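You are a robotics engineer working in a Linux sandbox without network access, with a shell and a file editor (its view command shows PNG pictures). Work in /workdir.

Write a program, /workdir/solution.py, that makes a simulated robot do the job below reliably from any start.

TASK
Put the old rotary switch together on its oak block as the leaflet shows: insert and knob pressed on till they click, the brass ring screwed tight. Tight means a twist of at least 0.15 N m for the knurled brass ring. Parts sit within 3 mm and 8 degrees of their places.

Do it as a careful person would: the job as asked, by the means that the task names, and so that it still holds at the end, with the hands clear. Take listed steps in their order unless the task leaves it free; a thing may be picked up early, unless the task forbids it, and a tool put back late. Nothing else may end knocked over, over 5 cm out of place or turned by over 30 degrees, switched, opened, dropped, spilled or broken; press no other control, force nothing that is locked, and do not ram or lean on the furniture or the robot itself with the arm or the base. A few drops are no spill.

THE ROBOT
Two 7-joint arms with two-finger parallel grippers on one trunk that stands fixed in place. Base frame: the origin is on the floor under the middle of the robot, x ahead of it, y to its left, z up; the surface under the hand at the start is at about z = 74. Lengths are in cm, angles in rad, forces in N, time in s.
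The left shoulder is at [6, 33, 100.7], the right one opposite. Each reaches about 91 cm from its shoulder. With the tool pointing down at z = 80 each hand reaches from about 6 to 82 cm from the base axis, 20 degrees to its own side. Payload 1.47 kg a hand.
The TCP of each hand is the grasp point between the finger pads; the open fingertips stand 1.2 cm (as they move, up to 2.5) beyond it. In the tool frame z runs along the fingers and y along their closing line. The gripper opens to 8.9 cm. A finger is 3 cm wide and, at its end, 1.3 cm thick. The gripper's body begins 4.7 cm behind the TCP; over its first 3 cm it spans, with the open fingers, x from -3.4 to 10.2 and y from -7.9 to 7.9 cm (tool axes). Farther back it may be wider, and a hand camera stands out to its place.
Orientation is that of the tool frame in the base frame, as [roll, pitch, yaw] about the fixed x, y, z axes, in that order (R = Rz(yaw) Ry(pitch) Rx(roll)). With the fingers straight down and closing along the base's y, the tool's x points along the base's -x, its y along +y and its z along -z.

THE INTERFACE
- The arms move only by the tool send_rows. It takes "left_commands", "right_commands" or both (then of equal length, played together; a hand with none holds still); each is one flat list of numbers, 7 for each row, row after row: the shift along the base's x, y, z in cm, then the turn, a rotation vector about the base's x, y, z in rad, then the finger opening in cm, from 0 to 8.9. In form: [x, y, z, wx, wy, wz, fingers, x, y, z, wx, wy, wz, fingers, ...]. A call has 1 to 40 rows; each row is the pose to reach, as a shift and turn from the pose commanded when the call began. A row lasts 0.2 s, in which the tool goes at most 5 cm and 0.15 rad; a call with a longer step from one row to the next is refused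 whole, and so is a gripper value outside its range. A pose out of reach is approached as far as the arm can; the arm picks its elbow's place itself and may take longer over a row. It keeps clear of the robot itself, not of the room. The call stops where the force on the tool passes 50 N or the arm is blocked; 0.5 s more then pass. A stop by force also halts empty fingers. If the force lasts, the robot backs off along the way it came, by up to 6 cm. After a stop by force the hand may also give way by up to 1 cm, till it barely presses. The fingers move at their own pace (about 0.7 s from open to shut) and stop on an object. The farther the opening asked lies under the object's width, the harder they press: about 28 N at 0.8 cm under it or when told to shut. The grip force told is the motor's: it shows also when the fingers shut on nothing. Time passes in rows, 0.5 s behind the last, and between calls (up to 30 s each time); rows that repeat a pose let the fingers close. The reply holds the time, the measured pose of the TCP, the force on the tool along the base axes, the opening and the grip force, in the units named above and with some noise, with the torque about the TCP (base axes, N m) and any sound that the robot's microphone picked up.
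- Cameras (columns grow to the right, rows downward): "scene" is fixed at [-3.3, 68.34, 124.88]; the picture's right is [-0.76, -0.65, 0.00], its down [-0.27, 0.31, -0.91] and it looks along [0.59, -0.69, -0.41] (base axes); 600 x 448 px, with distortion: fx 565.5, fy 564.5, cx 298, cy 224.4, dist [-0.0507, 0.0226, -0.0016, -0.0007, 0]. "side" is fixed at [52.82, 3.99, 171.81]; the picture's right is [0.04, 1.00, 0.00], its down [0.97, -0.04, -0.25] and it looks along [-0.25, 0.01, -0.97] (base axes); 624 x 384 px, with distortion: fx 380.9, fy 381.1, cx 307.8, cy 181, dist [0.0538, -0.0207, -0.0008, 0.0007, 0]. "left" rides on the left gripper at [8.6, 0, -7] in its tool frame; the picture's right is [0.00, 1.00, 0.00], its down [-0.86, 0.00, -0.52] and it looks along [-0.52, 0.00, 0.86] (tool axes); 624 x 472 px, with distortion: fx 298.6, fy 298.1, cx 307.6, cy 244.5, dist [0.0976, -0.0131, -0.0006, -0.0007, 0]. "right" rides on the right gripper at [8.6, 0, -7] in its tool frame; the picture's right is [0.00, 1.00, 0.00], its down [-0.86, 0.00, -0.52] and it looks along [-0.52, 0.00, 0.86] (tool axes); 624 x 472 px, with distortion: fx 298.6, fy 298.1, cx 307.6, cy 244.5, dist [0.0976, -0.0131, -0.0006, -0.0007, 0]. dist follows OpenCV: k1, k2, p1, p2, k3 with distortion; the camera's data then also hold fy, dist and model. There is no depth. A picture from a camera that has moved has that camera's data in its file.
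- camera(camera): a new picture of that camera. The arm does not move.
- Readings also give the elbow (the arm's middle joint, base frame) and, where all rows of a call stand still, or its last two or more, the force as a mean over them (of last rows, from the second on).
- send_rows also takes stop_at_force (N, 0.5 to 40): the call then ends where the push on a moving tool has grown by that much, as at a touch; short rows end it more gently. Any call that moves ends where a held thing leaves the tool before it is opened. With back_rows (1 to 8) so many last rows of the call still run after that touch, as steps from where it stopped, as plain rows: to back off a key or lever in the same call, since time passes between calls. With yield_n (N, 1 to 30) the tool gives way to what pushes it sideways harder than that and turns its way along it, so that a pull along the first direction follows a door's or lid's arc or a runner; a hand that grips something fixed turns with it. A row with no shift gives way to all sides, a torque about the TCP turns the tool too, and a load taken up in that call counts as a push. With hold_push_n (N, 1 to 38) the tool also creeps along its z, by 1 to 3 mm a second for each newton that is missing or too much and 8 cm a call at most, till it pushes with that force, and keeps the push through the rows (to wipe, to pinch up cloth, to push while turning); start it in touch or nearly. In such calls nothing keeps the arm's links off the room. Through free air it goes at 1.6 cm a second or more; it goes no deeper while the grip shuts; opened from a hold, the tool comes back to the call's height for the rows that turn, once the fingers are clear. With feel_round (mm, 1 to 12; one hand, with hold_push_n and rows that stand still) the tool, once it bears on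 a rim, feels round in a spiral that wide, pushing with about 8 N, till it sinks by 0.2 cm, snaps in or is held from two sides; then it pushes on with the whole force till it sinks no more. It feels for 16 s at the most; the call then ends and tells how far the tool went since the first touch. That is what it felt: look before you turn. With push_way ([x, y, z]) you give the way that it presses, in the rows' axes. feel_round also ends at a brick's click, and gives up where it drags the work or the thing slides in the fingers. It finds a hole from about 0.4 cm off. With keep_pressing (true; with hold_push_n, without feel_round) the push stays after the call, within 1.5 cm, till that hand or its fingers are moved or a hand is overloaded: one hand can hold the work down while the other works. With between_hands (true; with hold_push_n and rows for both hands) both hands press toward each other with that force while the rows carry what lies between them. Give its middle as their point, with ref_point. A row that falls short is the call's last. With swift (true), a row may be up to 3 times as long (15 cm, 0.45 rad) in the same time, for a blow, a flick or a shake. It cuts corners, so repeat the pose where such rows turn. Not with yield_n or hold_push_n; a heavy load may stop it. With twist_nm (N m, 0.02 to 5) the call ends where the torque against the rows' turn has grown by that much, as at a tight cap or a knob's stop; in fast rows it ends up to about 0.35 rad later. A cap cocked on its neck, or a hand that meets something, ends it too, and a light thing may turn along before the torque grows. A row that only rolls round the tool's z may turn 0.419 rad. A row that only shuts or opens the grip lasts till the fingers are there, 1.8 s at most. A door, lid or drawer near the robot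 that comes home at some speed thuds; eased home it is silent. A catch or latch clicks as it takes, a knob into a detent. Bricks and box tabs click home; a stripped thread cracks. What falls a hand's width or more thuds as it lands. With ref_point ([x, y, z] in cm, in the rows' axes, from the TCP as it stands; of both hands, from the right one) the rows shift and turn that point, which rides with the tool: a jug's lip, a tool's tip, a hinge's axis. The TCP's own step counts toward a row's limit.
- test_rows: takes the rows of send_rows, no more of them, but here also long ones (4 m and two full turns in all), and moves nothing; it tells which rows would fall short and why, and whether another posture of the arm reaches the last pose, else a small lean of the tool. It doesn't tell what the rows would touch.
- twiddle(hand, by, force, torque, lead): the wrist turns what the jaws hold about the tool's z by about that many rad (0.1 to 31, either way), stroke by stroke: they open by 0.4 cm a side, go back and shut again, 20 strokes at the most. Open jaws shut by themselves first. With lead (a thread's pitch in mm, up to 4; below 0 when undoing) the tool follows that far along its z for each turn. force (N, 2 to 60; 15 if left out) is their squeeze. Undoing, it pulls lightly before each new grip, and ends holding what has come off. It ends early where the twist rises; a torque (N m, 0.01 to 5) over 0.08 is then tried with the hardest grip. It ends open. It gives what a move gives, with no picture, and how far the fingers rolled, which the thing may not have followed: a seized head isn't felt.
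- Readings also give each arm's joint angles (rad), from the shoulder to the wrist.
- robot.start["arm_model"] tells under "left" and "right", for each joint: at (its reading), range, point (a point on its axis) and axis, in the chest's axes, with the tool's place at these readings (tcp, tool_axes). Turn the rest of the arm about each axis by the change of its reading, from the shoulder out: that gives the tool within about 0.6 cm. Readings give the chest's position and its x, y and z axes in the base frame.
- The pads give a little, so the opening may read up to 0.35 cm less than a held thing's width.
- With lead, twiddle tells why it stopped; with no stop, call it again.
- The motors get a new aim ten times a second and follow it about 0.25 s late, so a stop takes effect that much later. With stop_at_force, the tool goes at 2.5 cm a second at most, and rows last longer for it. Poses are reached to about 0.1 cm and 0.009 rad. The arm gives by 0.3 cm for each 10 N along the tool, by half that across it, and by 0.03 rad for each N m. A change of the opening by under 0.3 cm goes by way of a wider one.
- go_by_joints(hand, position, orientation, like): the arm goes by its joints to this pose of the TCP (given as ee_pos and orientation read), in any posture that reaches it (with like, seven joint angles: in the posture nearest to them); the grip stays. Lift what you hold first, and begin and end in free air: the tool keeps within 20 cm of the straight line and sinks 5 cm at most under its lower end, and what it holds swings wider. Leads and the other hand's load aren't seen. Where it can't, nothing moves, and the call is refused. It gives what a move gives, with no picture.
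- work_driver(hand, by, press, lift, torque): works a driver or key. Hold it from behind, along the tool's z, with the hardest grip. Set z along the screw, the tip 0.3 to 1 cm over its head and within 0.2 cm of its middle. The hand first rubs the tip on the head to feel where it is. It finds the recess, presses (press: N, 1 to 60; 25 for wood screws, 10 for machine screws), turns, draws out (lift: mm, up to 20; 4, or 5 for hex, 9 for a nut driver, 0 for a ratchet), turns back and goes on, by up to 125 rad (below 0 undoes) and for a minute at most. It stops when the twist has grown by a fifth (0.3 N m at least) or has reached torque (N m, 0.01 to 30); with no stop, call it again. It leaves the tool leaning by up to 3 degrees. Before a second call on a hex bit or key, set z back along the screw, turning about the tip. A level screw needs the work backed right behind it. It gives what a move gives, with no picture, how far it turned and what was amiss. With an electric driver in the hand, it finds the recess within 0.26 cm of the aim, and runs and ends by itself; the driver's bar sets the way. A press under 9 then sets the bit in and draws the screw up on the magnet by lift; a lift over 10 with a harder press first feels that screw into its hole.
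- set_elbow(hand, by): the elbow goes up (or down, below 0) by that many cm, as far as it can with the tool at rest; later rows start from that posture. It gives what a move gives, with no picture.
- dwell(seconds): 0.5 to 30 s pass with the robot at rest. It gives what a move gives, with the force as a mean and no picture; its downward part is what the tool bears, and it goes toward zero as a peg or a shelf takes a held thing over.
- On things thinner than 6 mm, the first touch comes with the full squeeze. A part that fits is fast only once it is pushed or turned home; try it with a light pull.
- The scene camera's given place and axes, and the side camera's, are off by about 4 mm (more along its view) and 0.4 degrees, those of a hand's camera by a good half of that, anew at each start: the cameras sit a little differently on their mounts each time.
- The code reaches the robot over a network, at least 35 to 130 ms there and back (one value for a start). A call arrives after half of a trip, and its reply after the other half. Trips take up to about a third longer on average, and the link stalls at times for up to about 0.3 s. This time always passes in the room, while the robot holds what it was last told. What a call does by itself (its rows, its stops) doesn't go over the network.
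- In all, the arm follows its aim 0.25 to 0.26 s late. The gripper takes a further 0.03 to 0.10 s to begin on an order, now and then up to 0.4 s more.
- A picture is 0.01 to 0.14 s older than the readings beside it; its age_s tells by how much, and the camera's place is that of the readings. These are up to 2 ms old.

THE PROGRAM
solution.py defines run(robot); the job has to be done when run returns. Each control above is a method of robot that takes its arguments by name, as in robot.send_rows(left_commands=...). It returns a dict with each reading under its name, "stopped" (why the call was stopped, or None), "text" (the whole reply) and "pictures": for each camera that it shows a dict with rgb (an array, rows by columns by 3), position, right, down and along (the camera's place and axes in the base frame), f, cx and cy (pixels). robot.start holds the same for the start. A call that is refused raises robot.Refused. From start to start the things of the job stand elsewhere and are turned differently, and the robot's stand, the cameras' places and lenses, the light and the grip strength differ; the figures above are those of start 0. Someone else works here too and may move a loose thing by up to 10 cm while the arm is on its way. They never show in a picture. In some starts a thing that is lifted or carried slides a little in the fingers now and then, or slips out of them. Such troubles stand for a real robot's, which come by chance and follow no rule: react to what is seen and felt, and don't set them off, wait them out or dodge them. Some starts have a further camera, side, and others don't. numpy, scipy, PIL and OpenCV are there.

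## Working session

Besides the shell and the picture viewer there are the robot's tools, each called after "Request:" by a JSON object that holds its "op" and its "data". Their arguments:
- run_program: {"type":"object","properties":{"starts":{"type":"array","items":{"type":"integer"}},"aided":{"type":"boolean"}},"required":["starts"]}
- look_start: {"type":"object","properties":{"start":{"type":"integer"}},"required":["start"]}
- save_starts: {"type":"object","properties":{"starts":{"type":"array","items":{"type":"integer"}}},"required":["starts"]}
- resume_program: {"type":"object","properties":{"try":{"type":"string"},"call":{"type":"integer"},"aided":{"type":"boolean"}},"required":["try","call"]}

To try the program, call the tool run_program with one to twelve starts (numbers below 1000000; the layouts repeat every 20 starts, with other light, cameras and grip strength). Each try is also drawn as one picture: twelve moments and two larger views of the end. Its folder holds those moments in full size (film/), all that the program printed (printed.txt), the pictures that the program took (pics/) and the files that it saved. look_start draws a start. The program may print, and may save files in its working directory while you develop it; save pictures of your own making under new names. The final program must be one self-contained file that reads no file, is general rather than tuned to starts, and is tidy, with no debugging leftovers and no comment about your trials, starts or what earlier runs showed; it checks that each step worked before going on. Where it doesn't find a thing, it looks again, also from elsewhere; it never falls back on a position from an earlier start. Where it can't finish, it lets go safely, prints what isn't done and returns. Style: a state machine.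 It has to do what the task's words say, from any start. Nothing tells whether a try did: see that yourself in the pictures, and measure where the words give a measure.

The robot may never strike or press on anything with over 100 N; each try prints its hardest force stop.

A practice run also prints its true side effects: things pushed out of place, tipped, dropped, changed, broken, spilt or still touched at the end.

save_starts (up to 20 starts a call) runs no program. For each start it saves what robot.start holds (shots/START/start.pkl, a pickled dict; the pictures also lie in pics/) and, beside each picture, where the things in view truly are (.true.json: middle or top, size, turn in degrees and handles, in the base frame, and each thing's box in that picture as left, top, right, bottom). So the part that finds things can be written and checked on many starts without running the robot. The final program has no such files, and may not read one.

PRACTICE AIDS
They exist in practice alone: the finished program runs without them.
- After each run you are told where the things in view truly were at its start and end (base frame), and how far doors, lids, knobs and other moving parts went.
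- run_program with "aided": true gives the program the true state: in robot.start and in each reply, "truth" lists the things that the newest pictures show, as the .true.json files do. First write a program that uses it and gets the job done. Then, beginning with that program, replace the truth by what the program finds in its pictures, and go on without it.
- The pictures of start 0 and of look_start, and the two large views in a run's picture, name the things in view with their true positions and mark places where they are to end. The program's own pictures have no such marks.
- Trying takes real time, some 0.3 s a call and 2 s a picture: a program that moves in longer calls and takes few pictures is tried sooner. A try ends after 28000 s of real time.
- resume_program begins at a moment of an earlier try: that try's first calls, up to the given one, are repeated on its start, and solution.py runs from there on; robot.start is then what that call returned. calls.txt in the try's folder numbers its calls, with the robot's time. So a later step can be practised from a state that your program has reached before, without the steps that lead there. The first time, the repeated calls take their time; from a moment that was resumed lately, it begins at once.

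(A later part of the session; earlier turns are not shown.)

```bash
cd /workdir && ls && wc -l src/* && cat src/a_geometry.py src/b_vision.py
```

```text
__pycache__
al.py
build.sh
core.py
dbg.py
dev.py
exp1.py
exp2.py
exp3.py
exp4.py
exp5.py
exp6.py
exp7.py
exp8.py
fit0.py
g0.py
lib0.py
log.py
mk.sh
mont.py
off.py
pics
pr.sh
runs
shots
sl.py
sol.py
solution.py
src
st.py
start0
t1.py
t10.py
t2.py
t3.py
t4.py
t5.py
t6.py
t7.py
t8.py
t9.py
tmp
vv.py
xp.py
xq.py
  176 src/a_geometry.py
  247 src/b_vision.py
  134 src/c_scene.py
  188 src/d_hand.py
  467 src/e_job.py
 1212 total
"""Put the rotary switch together on its oak block: insert, cover, screw ring and wing knob.

Things are found in the hand cameras' pictures by their colours and then measured by fitting their outlines.
A state machine fetches one part after the other, seats it, and checks it by sound, force and sight.
Lengths are in cm, angles in rad, forces in N and torques in N m.
"""
import re
from collections import Counter, namedtuple
from enum import Enum, auto

import cv2
import numpy as np
from scipy.ndimage import gaussian_filter1d
from scipy.optimize import least_squares
from scipy.spatial import ConvexHull
from scipy.spatial.transform import Rotation

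TABLE = 74.0
UP = np.array([0.0, 0.0, 1.0])
DOWN = np.diag([-1.0, 1.0, -1.0])


# ---------------------------------------------------------------- poses

def rot(vector):
    return cv2.Rodrigues(np.asarray(vector, float))[0]


def rotvec(matrix):
    return Rotation.from_matrix(matrix).as_rotvec()


def wrap(angle, period=2 * np.pi):
    return (angle + period / 2) % period - period / 2


class Pose:
    def __init__(self, p=(0, 0, 0), R=np.eye(3)):
        self.p, self.R = np.array(p, float), np.array(R, float)

    def __matmul__(self, other):
        return Pose(self.p + self.R @ other.p, self.R @ other.R)

    def __call__(self, points):
        return np.asarray(points) @ self.R.T + self.p

    def inverse(self):
        return Pose(-self.R.T @ self.p, self.R.T)

    def shifted(self, by):
        return Pose(self.p + by, self.R)

    def at_height(self, z):
        return Pose([*self.p[:2], z], self.R)

    @property
    def yaw(self):
        return float(np.arctan2(-self.R[0, 1], self.R[1, 1]))

    @property
    def lean(self):
        return float(np.arcsin(np.clip(self.R[2, 0], -1, 1)))


def upright(p, yaw=0.0):
    return Pose(p, rot(UP * yaw))


def pointing_down(p, yaw, lean=0.0):
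    """A tool pose; at yaw 0 the camera is on the robot's side, and a positive lean raises it."""
    return Pose(p, rot(UP * yaw) @ rot([0, lean, 0]) @ DOWN)


# ---------------------------------------------------------------- shapes

# Hues as (log red/green, log green/blue), counted from the table's own hue.
HUES = {"table": (0, 0), "white": (0.10, -0.04), "cream": (0.15, 0.09), "oak": (0.40, 0.28), "brown": (0.36, 0.04),
        "brass": (0.29, 0.47), "blue": (-0.4, -0.6)}
COLOUR = {name: index for index, name in enumerate([*HUES, "unknown"])}


def lathe(profile, x=0.0, facets=48):
    a = np.arange(facets) * 2 * np.pi / facets
    return np.vstack([np.c_[x + r * np.cos(a), r * np.sin(a), np.full(facets, z)] for r, z in profile])


def box(xs, ys, zs):
    return np.array([[x, y, z] for x in xs for y in ys for z in zs], float)


class Piece:
    """A convex piece of a thing, or the flat mouth of a hole. Only traced pieces have an exact outline."""

    def __init__(self, points, colour="unknown", traced=True, solid=True):
        self.points, self.colour, self.traced, self.solid = points, COLOUR[colour], traced, solid
        self.planes = np.unique(ConvexHull(points).equations.round(6), axis=0) if solid else None

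    def distance(self, points):
        return (points @ self.planes[:, :3].T + self.planes[:, 3]).max(1)

    def hides(self, eye, points):
        a = self.planes[:, :3] @ eye + self.planes[:, 3] + 0.012
        b = (points - eye) @ self.planes[:, :3].T
        t = -a / np.where(abs(b) < 1e-9, 1e-9, b)
        return np.where(b < 0, t, 0).max(1) < np.minimum(np.where(b >= 0, t, 1).min(1), 0.995)


def hole(radius, z, x=0.0):
    return Piece(lathe([(radius, z)], x, 32), solid=False)


def block_shape():
    """The origin lies under the switch's axis, and x runs toward the cable's end."""
    body = np.vstack([box((-3.4, 11.8), (-2.77, 2.77), (0.13, 1.87)), box((-3.27, 11.67), (-2.9, 2.9), (0.13, 1.87)),
                      box((-3.27, 11.67), (-2.77, 2.77), (0, 2.0))])
    pin = [(0.19, 2.0), (0.19, 2.8), (0.15, 2.98), (0.06, 3.1)]
    return [Piece(body, "oak"), hole(0.49, 2.0), Piece(box((3.9, 12.0), (-0.5, 0.5), (2.0, 3.0)), "white", False),
            *(Piece(lathe(pin, x, 12), "brass") for x in (-1.5, 1.5))]


def insert_shape():
    blade = np.vstack([box((-0.35, 0.35), (-0.14, 0.14), (3.62, 4.7)), box((-0.23, 0.23), (-0.04, 0.04), (4.89,))])
    return [Piece(lathe([(2.25, 0), (2.3, 0.05), (2.3, 1.53), (2.25, 1.58)]), "white"),
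            hole(0.228, 1.58, -1.51), hole(0.228, 1.58, 1.51), Piece(lathe([(1.1, 1.58), (1.1, 2.3)]), "white", False),
            Piece(lathe([(0.69, 2.3), (0.69, 3.62)]), "brass"), Piece(blade, "white")]


def cover_shape():
    dome = [(1.5 + 1.13 * np.cos(t), 1.42 + 1.28 * np.sin(t)) for t in np.linspace(0, np.pi / 2, 7)]
    return [Piece(lathe([(2.7, 0)] + dome), "brown"), hole(0.748, 2.7)]


def ring_shape():
    return [Piece(lathe([(1.24, 0), (1.297, 0.06), (1.297, 0.84), (1.24, 0.9)]), "brass"), hole(0.728, 0.9)]


def knob_shape():
    side = [(1.42, 0.6, 0.08), (2.0, 1.3, 0.08), (2.0, 2.09, -0.08), (1.6, 2.49, -0.08)]
    wing = [box((-x, x), (-0.42, 0.42), (z,)) for x, z, _ in side]
    wing += [box((0.08 - x, x - 0.08), (-0.5, 0.5), (z + inward,)) for x, z, inward in side]
    return [Piece(lathe([(1.09, 0), (1.09, 0.58), (0.7, 1.0)]), "cream"), Piece(np.vstack(wing), "cream")]


SHAPES = {"block": block_shape(), "insert": insert_shape(), "cover": cover_shape(), "ring": ring_shape(),
          "knob": knob_shape()}


# Grip width and the fingertips' height over the part's foot; the foot's height over the table where it meets the
# switch, where it comes to rest, and where it ends; whether it is keyed, so that it fits two ways only and clicks.
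Part = namedtuple("Part", "width tip entry rest seat keyed")
PARTS = {"insert": Part(4.6, 0.35, 3.1, 2.0, 2.0, True), "cover": Part(5.3, 0.35, 6.9, 2.0, 2.0, False),
         "ring": Part(2.55, 0.2, 6.9, 5.3, 4.7, False), "knob": Part(1.0, 1.0, 6.9, 5.7, 5.7, True)}


def fingertip(opening):
    """How far the fingertips stand beyond the TCP."""
    return np.sqrt(5.5 ** 2 - (opening / 2 - 0.9) ** 2) - 3.0


def finger_shape(opening):
    pieces, tip, inner = [], fingertip(opening), opening / 2
    for s in (-1, 1):
        pad = box((-1.6, 1.6), (s * (inner - 0.08), s * (inner + 1.5)), (tip - 5.5, tip + 0.1))
        link = np.vstack([box((-2, 2), (s * inner, s * (inner + 3.4)), (tip - 6, tip - 4.4)),
                          box((-2, 2), (s * 1.0, s * 6.0), (-6,))])
        pieces += [Piece(pad, traced=False), Piece(link, traced=False)]
    return pieces


def hand_balls(opening):
    """Balls (x, y, z, radius) that enclose the gripper, its camera and the wrist."""
    y, tip = opening / 2, fingertip(opening)
    half = [(-0.8, y + 0.65, tip - 0.6, 0.9), (0.8, y + 0.65, tip - 0.6, 0.9), (0, y + 1.3, -2.8, 1.9),
            (0, 7, -6.2, 2.1), (0, 2.2, -7.5, 3.4), (0, 1.8, -12, 3.8)]
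    middle = [(9, 0, -7.9, 2.3), (5.5, 0, -10.5, 1.3), (-4.4, 0, -9.7, 2.2), (0, 0, -17, 4.2), (0, 0, -23, 5.5)]
    return np.vstack([half, np.multiply(half, (1, -1, 1, 1)), middle])


# ---------------------------------------------------------------- pictures

CELL = 0.25
CORNER = np.array([14.0, -66.0])
GRID = np.stack(np.meshgrid(np.arange(280), np.arange(500), indexing="ij"), -1) * CELL + CORNER


def paint(canvas, outline, value):
    cv2.fillConvexPoly(canvas, cv2.convexHull(np.round(np.clip(outline, -2000, 2000) * 8).astype(np.int32)),
                       int(value), shift=3)


def disc(radius):
    return cv2.getStructuringElement(cv2.MORPH_ELLIPSE, (2 * round(radius) + 1,) * 2)


class View:
    """One picture of a hand's camera, with each pixel's colour class."""

    def __init__(self, picture, hand, tool, opening):
        self.hand, self.tool, self.fingers = hand, tool, finger_shape(opening)
        self.f = np.array([picture["f"], picture.get("fy", picture["f"])])
        self.centre = np.array([picture["cx"], picture["cy"]])
        self.dist = np.array(picture.get("dist", np.zeros(5)), float)
        rgb = picture["rgb"].astype(np.float32)
        r, g, b = rgb.transpose(2, 0, 1)
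        self.channels = np.dstack([(r + g + b) / 3, 2 * (r - g), g - b])
        self.colours = self.classify(rgb)

    def classify(self, rgb):
        covered = np.zeros(rgb.shape[:2], np.uint8)
        for piece in self.fingers:
            paint(covered, self.project(self.tool(piece.points)), 1)
        r, g, b = np.log(cv2.GaussianBlur(rgb, (0, 0), 1.0) + 6).transpose(2, 0, 1)
        hue = np.dstack([r - g, g - b])
        sample = hue[covered == 0][::7]
        sample = sample[abs(sample[:, 0] - np.percentile(sample[:, 0], 20)) < 0.03]
        hue -= np.median(sample, axis=0)
        colours = np.argmin([((hue - known) ** 2).sum(2) for known in HUES.values()], axis=0).astype(np.uint8)
        colours[cv2.dilate(covered, disc(3)) > 0] = COLOUR["unknown"]
        return colours

    @property
    def camera(self):
        return self.tool @ self.hand.mount

    def pixels(self, local):
        x, y = (local[:, :2] / np.maximum(local[:, 2:], 0.1)).T
        k1, k2, p1, p2, k3 = self.dist
        r2 = np.minimum(x * x + y * y, 3.0)
        s = 1 + r2 * (k1 + r2 * (k2 + r2 * k3))
        bent = np.c_[x * s + 2 * p1 * x * y + p2 * (r2 + 2 * x * x), y * s + p1 * (r2 + 2 * y * y) + 2 * p2 * x * y]
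        return bent * self.f + self.centre

    def project(self, points):
        return self.pixels(self.camera.inverse()(np.atleast_2d(points)))

    def inside(self, uv, margin=4):
        size = np.array(self.colours.shape[::-1])
        return ((uv > margin) & (uv < size - 1 - margin)).all(1)

    def reaches(self, point, span):
        """Shrinking search widths in pixels, from a span in cm at this point."""
        width = span * self.f[0] / np.linalg.norm(point - self.camera.p)
        return np.geomspace(np.clip(width, 4, 16), 2, 5).round()

    def plan(self, height):
        """The colours as if seen from straight above, at this height over the table."""
        points = np.c_[GRID.reshape(-1, 2), np.full(GRID[..., 0].size, TABLE + height)]
        uv = np.clip(self.project(points), -9, 2000).reshape(GRID.shape).astype(np.float32)
        return cv2.remap(self.colours, uv, None, cv2.INTER_NEAREST, borderValue=COLOUR["unknown"])

    def hidden(self, points, bodies, own=None):
        out = np.zeros(len(points), bool)
        for pieces, pose in [(self.fingers, self.tool)] + [(SHAPES[n], p) for n, p in bodies.items()]:
            back = pose.inverse()
            eye, local = back(self.camera.p), back(points)
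            for piece in pieces:
                if piece.solid and piece is not own:
                    out |= piece.hides(eye, local)
        return out

    def outline(self, name, bodies, step=2.5):
        """The visible points of a thing's outline: in its own frame, in the picture, and their normals there."""
        pose, found = bodies[name], []
        to_camera = self.camera.inverse() @ pose
        for piece in SHAPES[name]:
            if not piece.traced:
                continue
            local = to_camera(piece.points)
            flat = (local[:, :2] / np.maximum(local[:, 2:], 0.1) * self.f).astype(np.float32)
            a = cv2.convexHull(flat, returnPoints=False).ravel()
            b = np.roll(a, -1)
            length = np.linalg.norm(flat[b] - flat[a], axis=1)
            run = np.r_[0, np.cumsum(length)]
            at = np.arange(0.5, min(run[-1], 3000), step)
            k = np.searchsorted(run, at, "right") - 1
            along = piece.points[b[k]] - piece.points[a[k]]
            points = piece.points[a[k]] + along * ((at - run[k]) / length[k])[:, None]
            along /= np.linalg.norm(along, axis=1, keepdims=True)
            found.append(np.c_[points, along][~self.hidden(pose(points), bodies, piece)])
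        points, along = np.hsplit(np.vstack(found), 2)
        uv = self.pixels(to_camera(points))
        t = self.pixels(to_camera(points + 0.01 * along)) - uv
        t /= np.linalg.norm(t, axis=1, keepdims=True) + 1e-9
        keep = self.inside(uv)
        return points[keep], uv[keep], np.c_[t[:, 1], -t[:, 0]][keep]

    def edges(self, uv, normal, reach):
        """How far along its normal each point is from the picture's nearest strong edge, and whether there is one."""
        s = np.arange(-reach - 2, reach + 2.01, 0.5)
        across = uv[:, None] + s[:, None] * normal[:, None]
        side = np.c_[-normal[:, 1], normal[:, 0]][:, None]
        profile = sum(cv2.remap(self.channels, (across + k * side).astype(np.float32), None, cv2.INTER_CUBIC,
                                borderMode=cv2.BORDER_REPLICATE) for k in (-1, 0, 1)) / 3
        slope = 2 * np.linalg.norm(gaussian_filter1d(profile, 1.2, axis=1, order=1), axis=2)
        peak = np.zeros(slope.shape, bool)
        peak[:, 4:-4] = (slope[:, 4:-4] >= slope[:, 3:-5]) & (slope[:, 4:-4] > slope[:, 5:-3])
        score = np.where(peak, slope * np.exp(-0.5 * (s / reach) ** 2), 0)
        i, row = np.clip(score.argmax(1), 1, len(s) - 2), np.arange(len(uv))
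        a, b, c = slope[row, i - 1], slope[row, i], slope[row, i + 1]
        return s[i] + 0.25 * (a - c) / np.minimum(a - 2 * b + c, -1e-6), score.max(1) > 3

    def agreement(self, names, bodies):
        """How well these things' visible area has their colours, with table round it; 0 if too little shows."""
        unknown = COLOUR["unknown"]
        drawn, whole = np.full(self.colours.shape, unknown, np.uint8), 0.0
        solid, others = np.zeros_like(drawn), np.zeros_like(drawn)
        for name, pose in ((name, bodies[name]) for name in SHAPES if name in bodies):
            for piece in SHAPES[name]:
                uv = self.project(pose(piece.points))
                if name in names:
                    paint(drawn, uv, piece.colour)
                    paint(solid, uv, 1)
                    whole = max(whole, cv2.contourArea(cv2.convexHull(uv.astype(np.float32))))
                elif pose.p[2] > bodies[names[0]].p[2] + 1:
                    paint(others, uv, 1)
        visible = (self.colours != unknown) & (others == 0)
        shown = visible & (drawn != unknown)
        rim = visible & (cv2.dilate(solid, disc(8)) > cv2.dilate(solid, disc(4)))
        if shown.sum() < max(30, 0.4 * whole) or not rim.any():
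            return 0.0
        inner = KINSHIP[drawn[shown], self.colours[shown]].mean()
        if bodies[names[0]].p[2] > TABLE + 1:
            return inner
        return min(inner, (self.colours[rim] == COLOUR["table"]).mean() + 0.2)

    def sample(self, points, bodies):
        """The mean brightness, redness and yellowness at those of the points that show; not a number if none does."""
        uv = self.project(points)
        uv = uv[self.inside(uv) & ~self.hidden(points + 0.1 * UP, bodies)]
        if not len(uv):
            return np.full(3, np.nan)
        return cv2.remap(self.channels, uv[None].astype(np.float32), None, cv2.INTER_LINEAR)[0].mean(0)


def kinship():
    """How well a seen colour class stands for an expected one."""
    table = np.eye(len(COLOUR), dtype=np.float32)
    for a, b in (("white", "cream"), ("oak", "brass"), ("oak", "brown")):
        table[COLOUR[a], COLOUR[b]] = table[COLOUR[b], COLOUR[a]] = 0.4
    table[COLOUR["oak"], COLOUR["brown"]] = 0.9
    return table


KINSHIP = kinship()

# How freely a fit may shift along and turn about x, y and z.
LEVEL = (1.0, 1.0, 1e-4, 1e-4, 1e-4, 0.5)
ROUGHLY_LEVEL = (1.0, 1.0, 0.2, 1e-4, 1e-4, 0.5)
STACKED = (0.05, 0.05, 1.0, 1e-4, 1e-4, 0.3)
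IN_HAND = (0.5, 0.05, 1.0, 0.01, 0.1, 0.1)


def fit(views, names, bodies, span, freedom=LEVEL, axes=np.eye(3), calibrate=False):
    """Move the named bodies as one until their outlines lie on the pictures' edges, sought within span.

    Returns the bodies and the share of the outline that found an edge; the share near the axis must keep up with it.
    With calibrate the camera's mount is fitted too.
    """
    bodies, hand = dict(bodies), views[0].hand
    prior = 1 / np.r_[freedom, [0.4] * 3, [0.006] * 3][:12 if calibrate else 6] ** 2
    moved = np.zeros(len(prior))
    for reach in views[0].reaches(bodies[names[0]].p, span):
        matches, central = [], []
        for view in views:
            for name in names:
                points, uv, normal = view.outline(name, bodies)
                if len(points):
                    offset, seen = view.edges(uv, normal, reach)
                    matches.append((view, name, points[seen], (uv + offset[:, None] * normal)[seen], normal[seen]))
                    central += [np.c_[np.linalg.norm(points[:, :2], axis=1) < 2.75, seen]]
        if sum(len(match[2]) for match in matches) < 12:
            return bodies, 0.0
        for _ in range(3):
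            pivot, rows, errors = bodies[names[0]].p, [], []
            for view, name, points, target, normal in matches:
                camera, world = view.camera, bodies[name](points)
                local = camera.inverse()(world)
                uv = view.pixels(local)
                g = np.stack([((view.pixels(local + e) - uv) * normal).sum(1) for e in np.eye(3) * 1e-4], 1) / 1e-4
                w = g @ camera.R.T
                rows.append(np.c_[w @ axes, np.cross(world - pivot, w) @ axes, -g, np.cross(g, local)])
                errors.append(((uv - target) * normal).sum(1))
            J, error = np.vstack(rows)[:, :len(prior)], np.concatenate(errors)
            weight = 1 / (1 + (error / max(0.4, reach / 5)) ** 2)
            normal_matrix = J.T @ (J * weight[:, None]) + np.diag(prior)
            step = -np.linalg.solve(normal_matrix, J.T @ (weight * error) + prior * moved)
            moved += step
            turn = rot(axes @ step[3:6])
            motion = Pose(pivot + axes @ step[:3] - turn @ pivot, turn)
            bodies.update({name: motion @ bodies[name] for name in names})
            if calibrate:
                hand.mount = hand.mount @ Pose(step[6:9], rot(step[9:]))
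    central, matched = np.vstack(central).T
    matched[matched] = abs(error) < 1.5
    return bodies, float(min(matched.mean(), matched[central].mean() + 0.25 if central.sum() > 30 else 1))


def candidates(plan, group, yaws, count=3):
    """Places (x, y, yaw) where the plan has the colours of a group of bodies, with bare table round them."""
    reach = max(np.linalg.norm(pose(piece.points)[:, :2], axis=1).max() for n, pose in group.items() for piece in SHAPES[n])
    half, unknown = int((reach + 2) / CELL), COLOUR["unknown"]
    likeness = KINSHIP[:, plan]
    best, best_yaw = np.zeros(plan.shape, np.float32), np.zeros(plan.shape)
    for yaw in yaws:
        drawn, solid = np.full((2 * half + 1,) * 2, unknown, np.uint8), np.zeros((2 * half + 1,) * 2, np.uint8)
        for name, pose in group.items():
            for piece in SHAPES[name]:
                outline = (upright([0, 0, 0], yaw) @ pose)(piece.points)[:, 1::-1] / CELL + half
                paint(drawn, outline, piece.colour)
                paint(solid, outline, 1)
        rim = (cv2.dilate(solid, disc(1.75 / CELL)) - cv2.dilate(solid, disc(0.75 / CELL))).astype(np.float32)
        inner = sum(cv2.filter2D(likeness[c], -1, (drawn == c).astype(np.float32))
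                    for c in np.unique(drawn) if c != unknown) / (drawn != unknown).sum()
        around = likeness[COLOUR["table"]] + 0.4 * likeness[unknown]
        score = inner * cv2.filter2D(around, -1, rim / rim.sum())
        best_yaw[score > best] = yaw
        best = np.maximum(best, score)
    found = []
    while len(found) < count and best.max() > 0.2:
        cell = np.unravel_index(best.argmax(), best.shape)
        found.append((*GRID[cell], best_yaw[cell]))
        best[np.linalg.norm(GRID - GRID[cell], axis=2) < min(reach, 3)] = 0
    return found
```

```bash
cd /workdir && cat src/c_scene.py src/d_hand.py
```

```text
# ---------------------------------------------------------------- what is known of the table

TALLEST = 27.5
HALF_WIDTH = 55.0
LEAN_BACK = np.array([0.4, 0.0, 0.0])


def turn_to_holes(view, insert):
    """Turn the insert so that its holes lie on dark spots in white, with the brass terminals between them."""
    holes, terminals = box((-1.51, 1.51), (0,), (1.58,)), box((0,), (-1.55, 1.55), (1.9,))
    beside = box((-1.42, 1.42), (-0.52, 0.52), (1.58,))

    def likeness(pose):
        dark, white, brass = (view.sample(pose(points), {"insert": pose}) for points in (holes, beside, terminals))
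        return np.nan_to_num(white[0] - dark[0] + 2 * (brass[2] - dark[2]), nan=-np.inf)

    return max((upright(insert.p, yaw) for yaw in np.arange(0, np.pi, 0.05)), key=likeness)


def lacks_hole(view, bodies):
    """Whether the place of the bare block's dark hole shows plain wood, as when the block is seen wrong way round."""
    hole_, wood = (view.sample(bodies["block"](points), bodies)[0]
                   for points in (box((-0.15, 0.15), (-0.15, 0.15), (2,)), box((-1, 0, 1), (-1.6, 1.6), (2,))))
    return hole_ > 0.4 * wood


class Scene:
    """Where the things were last seen, which of them are on the block, and where the table is bare."""

    def __init__(self):
        self.bodies, self.stack, self.missing = {}, ["block"], set(SHAPES)
        self.bare = np.zeros(GRID.shape[:2], bool)
        self.room = np.zeros(self.bare.shape, np.float32)

    @property
    def present(self):
        return {name: pose for name, pose in self.bodies.items() if name not in self.missing or name in self.stack}

    def on_axis(self, height):
        return self.bodies["block"].shifted(UP * height)

    def put_on(self, name, height):
        self.bodies[name] = self.on_axis(height)
        self.missing.discard(name)
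        self.stack += [name] * (name not in self.stack)

    def note_table(self, view):
        """Extend the map of the distance to anything tall or unseen; small islands on the table are low things."""
        self.bare |= view.plan(0) == COLOUR["table"]
        near_edge = GRID[..., 0] < 30
        blocked = cv2.morphologyEx((~self.bare & ~near_edge).astype(np.uint8), cv2.MORPH_OPEN, disc(5.5 / CELL))
        blocked |= cv2.dilate(blocked, disc(1.5 / CELL)) & ~self.bare
        outside, inside = (cv2.distanceTransform(area, cv2.DIST_L2, 5) for area in (1 - blocked, blocked))
        self.room = (outside - inside) * CELL

    def room_at(self, points):
        cells = np.clip(np.round((points[..., :2] - CORNER) / CELL).astype(int), 0, np.array(self.bare.shape) - 1)
        return self.room[cells[..., 0], cells[..., 1]]

    def headroom(self, tool, opening):
        """The hand's distance from tall things and walls. The leaflet leans back, so there is more room higher up."""
        balls = hand_balls(opening)
        centres, radii = tool(balls[:, :3]), balls[:, 3]
        heights = centres[:, 2] - TABLE
        beside = self.room_at(centres - np.outer(heights, LEAN_BACK))
        return float((np.minimum(np.maximum(beside, heights - TALLEST), HALF_WIDTH - abs(centres[:, 1])) - radii).min())

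    def clearance(self, tool, opening, but=()):
        """The hand's distance from tall things and from the block and the parts."""
        balls = hand_balls(opening)
        gaps = [(piece.distance((pose.inverse() @ tool)(balls[:, :3])) - balls[:, 3]).min()
                for name, pose in self.present.items() if name not in but for piece in SHAPES[name] if piece.solid]
        return min([self.headroom(tool, opening) - 1, *gaps])

    def group(self, name):
        return self.stack if name == "block" else [name]

    def judge(self, view, name, guess, span, freedom=None):
        """Fit a thing from a guess and rate the result by its edges and its colours."""
        names = self.group(name)
        rough = name == "block" and not view.hand.calibrated
        freedom = freedom or (ROUGHLY_LEVEL if rough else LEVEL)
        bodies, quality = fit([view], names, {**self.present, **guess}, span, freedom)
        if name == "insert" and quality > 0.5:
            bodies[name] = turn_to_holes(view, bodies[name])
            bodies, quality = fit([view], names, bodies, 0.15, freedom)
        if names == ["block"] and lacks_hole(view, bodies):
            quality /= 2
        score = float(min(quality, view.agreement(names, bodies) + 0.1))
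        sunk = UP * (TABLE - bodies[name].p[2]) * rough
        return score, {n: bodies[n].shifted(sunk) for n in names}

    def accept(self, name, results, least):
        score, bodies = max(results, key=lambda result: result[0], default=(0.0, {}))
        if score > least:
            self.bodies.update(bodies)
            self.missing.discard(name)
        return score > least

    def follow(self, view, name, span=0.7, carried=()):
        """Measure a thing near its last place. Returns whether it is there."""
        guess = dict(carried, **{n: self.bodies[n] for n in self.group(name)})
        return self.accept(name, [self.judge(view, name, guess, span)], 0.55)

    def search(self, view, name):
        """Look for a thing on the table in the whole picture. Returns whether it was found."""
        group, yaws, turns = {name: Pose()}, [0.0], [0.0]
        if name == "block":
            middle = upright([-4.2, 0, 0])
            group = {n: middle @ self.bodies[name].inverse() @ self.bodies[n] for n in self.stack[1:]}
            group, yaws, turns = {name: middle, **group}, np.arange(0, np.pi, 0.1), [0, np.pi]
        elif name == "knob":
            yaws, turns = np.arange(0, np.pi, 0.26), [0, -0.5, 0.5]
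        results = []
        for x, y, yaw in candidates(view.plan(1.0 if name == "ring" else 1.7), group, yaws):
            for turn in turns:
                guess = {n: upright([x, y, TABLE], yaw + turn) @ pose for n, pose in group.items()}
                results.append(self.judge(view, name, guess, 1.0))
            if max(score for score, _ in results) > 0.85:
                break
        return self.accept(name, [result for result in results if not self.inside_block(name, result[1][name])], 0.7)

    def inside_block(self, name, pose):
        if name == "block" or "block" in self.missing:
            return False
        return SHAPES["block"][0].distance(self.bodies["block"].inverse()([pose.p + UP]))[0] < 0.5

    def search_stack(self, view, name):
        """Look for a part on the switch's axis, between its entry and its rest. Returns whether it is there."""
        heights = np.linspace(PARTS[name].rest, PARTS[name].entry, 4)
        results = [self.judge(view, name, {name: self.on_axis(height)}, 0.4, STACKED) for height in heights]
        return self.accept(name, results, 0.6)


# ---------------------------------------------------------------- the arms

CRUISE = TABLE + 12
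ABOVE_ALL = TABLE + 31
WRIST_RANGE = 2.85
GIVE = np.array([0.015, 0.015, 0.03])


class Setback(Exception):
    """A step did not go as planned."""


class Hand:
    """One arm with its gripper and its camera. The aim is the commanded pose, which the readings show with some play."""

    def __init__(self, robot, name, scene, sounds):
        self.robot, self.name, self.scene, self.sounds, self.reading = robot, name, scene, sounds, robot.start
        self.side = 1 if name == "left" else -1
        self.model = robot.start["arm_model"][name]
        self.chest = Pose(robot.start["chest position"], np.transpose(robot.start["chest axes"]))
        self.shoulder = self.chest(self.model["point"][0])
        self.aim, self.asked = self.pose, min(8.9, self.opening)
        picture = robot.start["pictures"][name]
        axes = Rotation.from_matrix(np.c_[picture["right"], picture["down"], picture["along"]]).as_matrix()
        self.mount, self.calibrated = self.pose.inverse() @ Pose(picture["position"], axes), False
        self.refused = []

    def read(self, what):
        return np.array(self.reading[f"{self.name}_{what}"], float)

    @property
    def pose(self):
        return Pose(self.read("ee_pos"), Rotation.from_euler("xyz", self.read("orientation")).as_matrix())

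    @property
    def opening(self):
        return float(self.read("opening"))

    @property
    def push(self):
        return float(self.read("contact_force")[2])

    @property
    def twist(self):
        return float(self.read("wrist_torque")[2])

    def holds(self, width):
        return self.asked < width - 0.5 and abs(self.opening - width) < 0.4

    def distance(self, p):
        return float(np.linalg.norm((p - self.shoulder)[:2]))

    def bearing(self, p):
        return float(np.arctan2(p[1] - self.shoulder[1], p[0] - self.shoulder[0]))

    def wrist(self, pose):
        """The last joint's angle for a pose: 0 with the camera facing back from beyond the hand."""
        return wrap(pose.yaw - self.bearing(pose.p) - np.pi)

    def posed(self, p, wrist, lean=0.0):
        return pointing_down(p, self.bearing(p) + np.pi + wrist, lean)

    def viewing(self, spot, wrist, lean, distance):
        """The pose whose camera has a spot in the middle of its picture."""
        pose = self.posed(spot, wrist, lean)
        return pose.shifted(spot - pose(self.mount([0, 0, distance])))

    @property
    def parking(self):
        return self.posed([*self.shoulder[:2] + (20, 6 * self.side), ABOVE_ALL], 0.0)

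    def reaches(self, pose):
        """Whether the arm can take this pose, clear of itself and of the other hand where that one parks."""
        joint, camera = pose([0, 0, -24.7]), pose(self.mount.p)
        stretch = np.hypot(self.distance(joint) - 7.6, joint[2] - self.shoulder[2])
        other = self.parking.p[:2] * (1, -1)
        return (stretch < 62 and self.distance(joint) > 17 and self.distance(camera) > 13
                and min(np.linalg.norm(point[:2] - other) for point in (pose.p, joint)) > 19
                and abs(self.wrist(pose)) < WRIST_RANGE
                and all(np.linalg.norm((camera - bad(self.mount.p))[:2]) > 3 for bad in self.refused))

    def look(self):
        return View(self.robot.camera(camera=self.name)["pictures"][self.name], self, self.pose, self.opening)

    def note(self, reply):
        """Take in a reply. Returns whether a stop came that was asked for; any other stop is a setback."""
        self.reading, stop = reply, reply["stopped"]
        for line in reply["text"].splitlines():
            if line.startswith("heard"):
                self.sounds.update(re.findall(r"[a-z]+", line))
        if stop:
            self.aim = self.pose.shifted(-GIVE * self.read("contact_force"))
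            if "asked" not in stop:
                raise Setback(stop)
        return bool(stop)

    def send(self, rows, **options):
        """Play rows of a shift and a turn each. Returns whether a touch or a twist ended them early."""
        flat = [float(value) for row in rows for value in (*row, self.asked)]
        if self.note(self.robot.send_rows(**{self.name + "_commands": flat}, **options)):
            return True
        aim = Pose(self.aim.p + rows[-1][:3], rot(rows[-1][3:]) @ self.aim.R)
        gap = self.pose.p - GIVE * self.read("contact_force") - aim.p
        share = 1.0 if "hold_push_n" in options or np.linalg.norm(gap) > 0.6 else 0.4
        self.aim = Pose(aim.p + share * gap, rot(share * rotvec(self.pose.R @ aim.R.T)) @ aim.R)
        return False

    def move(self, goal, step=3.0, **options):
        """A short straight move."""
        whole = np.r_[goal.p - self.aim.p, rotvec(goal.R @ self.aim.R.T)]
        count = min(int(max(np.linalg.norm(whole[:3]) / step, np.linalg.norm(whole[3:]) / 0.13)) + 1, 38)
        return self.send([whole * min(1, k / count) for k in range(1, count + 3)], **options)

    def rise(self, z, step=3.0):
        if self.aim.p[2] < z - 0.3:
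            self.move(self.aim.at_height(z), step)

    def roll(self, angle, step=0.4, **options):
        count = int(abs(angle) / step) + 1
        return self.send([np.r_[0, 0, 0, UP * angle * min(1, k / count)] for k in range(1, count + 3)], **options)

    def press(self, force):
        self.send([np.zeros(6)] * 5, hold_push_n=force)

    def settle(self, goal, within):
        """The arm lands a little differently each time: ask for the pose until it is near enough."""
        for _ in range(8):
            if np.linalg.norm((goal.p - self.pose.p)[:2]) < within:
                break
            self.move(goal)

    def grip(self, opening):
        self.asked = max(opening, 0.0)
        self.send([np.zeros(6)] * 2)

    def stations(self, corners, spacing):
        """Poses at most this far apart along corners that are given as (x, y, z, wrist, lean)."""
        poses = []
        for a, b in zip(corners, corners[1:]):
            count = int(np.ceil(np.linalg.norm((b - a) * (1, 1, 1, 6, 25)) / spacing))
            poses += [self.posed(c[:3], *c[3:]) for c in np.linspace(a, b, count + 1)[1:]]
        return poses

    def travel(self, goal):
        """Go up, across and down on the lowest clear way; the wrist turns under way, or else first or last."""
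        joint = self.side * self.read("joint angles")[6]
        ways = []
        for level in np.linspace(CRUISE, ABOVE_ALL, 4):
            start, end = (pose.at_height(max(pose.p[2], level)) for pose in (self.aim, goal))
            a = np.r_[start.p, joint + wrap(self.wrist(start) - joint), start.lean]
            b = np.r_[end.p, self.wrist(end), end.lean]
            if self.reaches(end):
                ways += [[a, b], [a, np.r_[a[:3], b[3:]], b], [a, np.r_[b[:3], a[3:]], b]]
        if not ways:
            raise Setback("out of reach")
        way = max(ways, key=lambda corners: min([2.5] + [self.scene.headroom(pose, self.opening)
                                                         for pose in self.stations(corners, 2)]))
        self.rise(way[0][2])
        try:
            for pose in self.stations(way, 13):
                self.swing(pose)
        except self.robot.Refused:
            self.refused = self.refused[-3:] + [goal]
            raise
        if goal.p[2] < self.aim.p[2] - 0.3:
            self.move(goal)

    def forward(self, joints):
        """The tool's pose at these joint angles."""
        pose = Pose(self.model["tcp"], np.transpose(self.model["tool_axes"]))
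        for point, axis, turn in list(zip(self.model["point"], self.model["axis"], joints - self.model["at"]))[::-1]:
            pose = Pose(point, rot(np.multiply(axis, turn))) @ pose.shifted(-np.array(point))
        return self.chest @ pose

    def swing(self, pose):
        """Go to a pose by the joints, with the upper arm untwisted so that the elbow stays in."""
        def miss(joints):
            reached = self.forward(joints)
            return np.r_[(reached.p - pose.p) / 30, rotvec(reached.R @ pose.R.T), joints[2]]

        guess = self.read("joint angles")
        guess[[0, 2, 4, 6]] = -self.side * self.bearing(pose.p), 0, 0, self.side * self.wrist(pose)
        self.note(self.robot.go_by_joints(hand=self.name, position=pose.p.tolist(),
                                          orientation=Rotation.from_matrix(pose.R).as_euler("xyz").tolist(),
                                          like=least_squares(miss, guess, method="lm").x.tolist()))
        self.aim = pose
```

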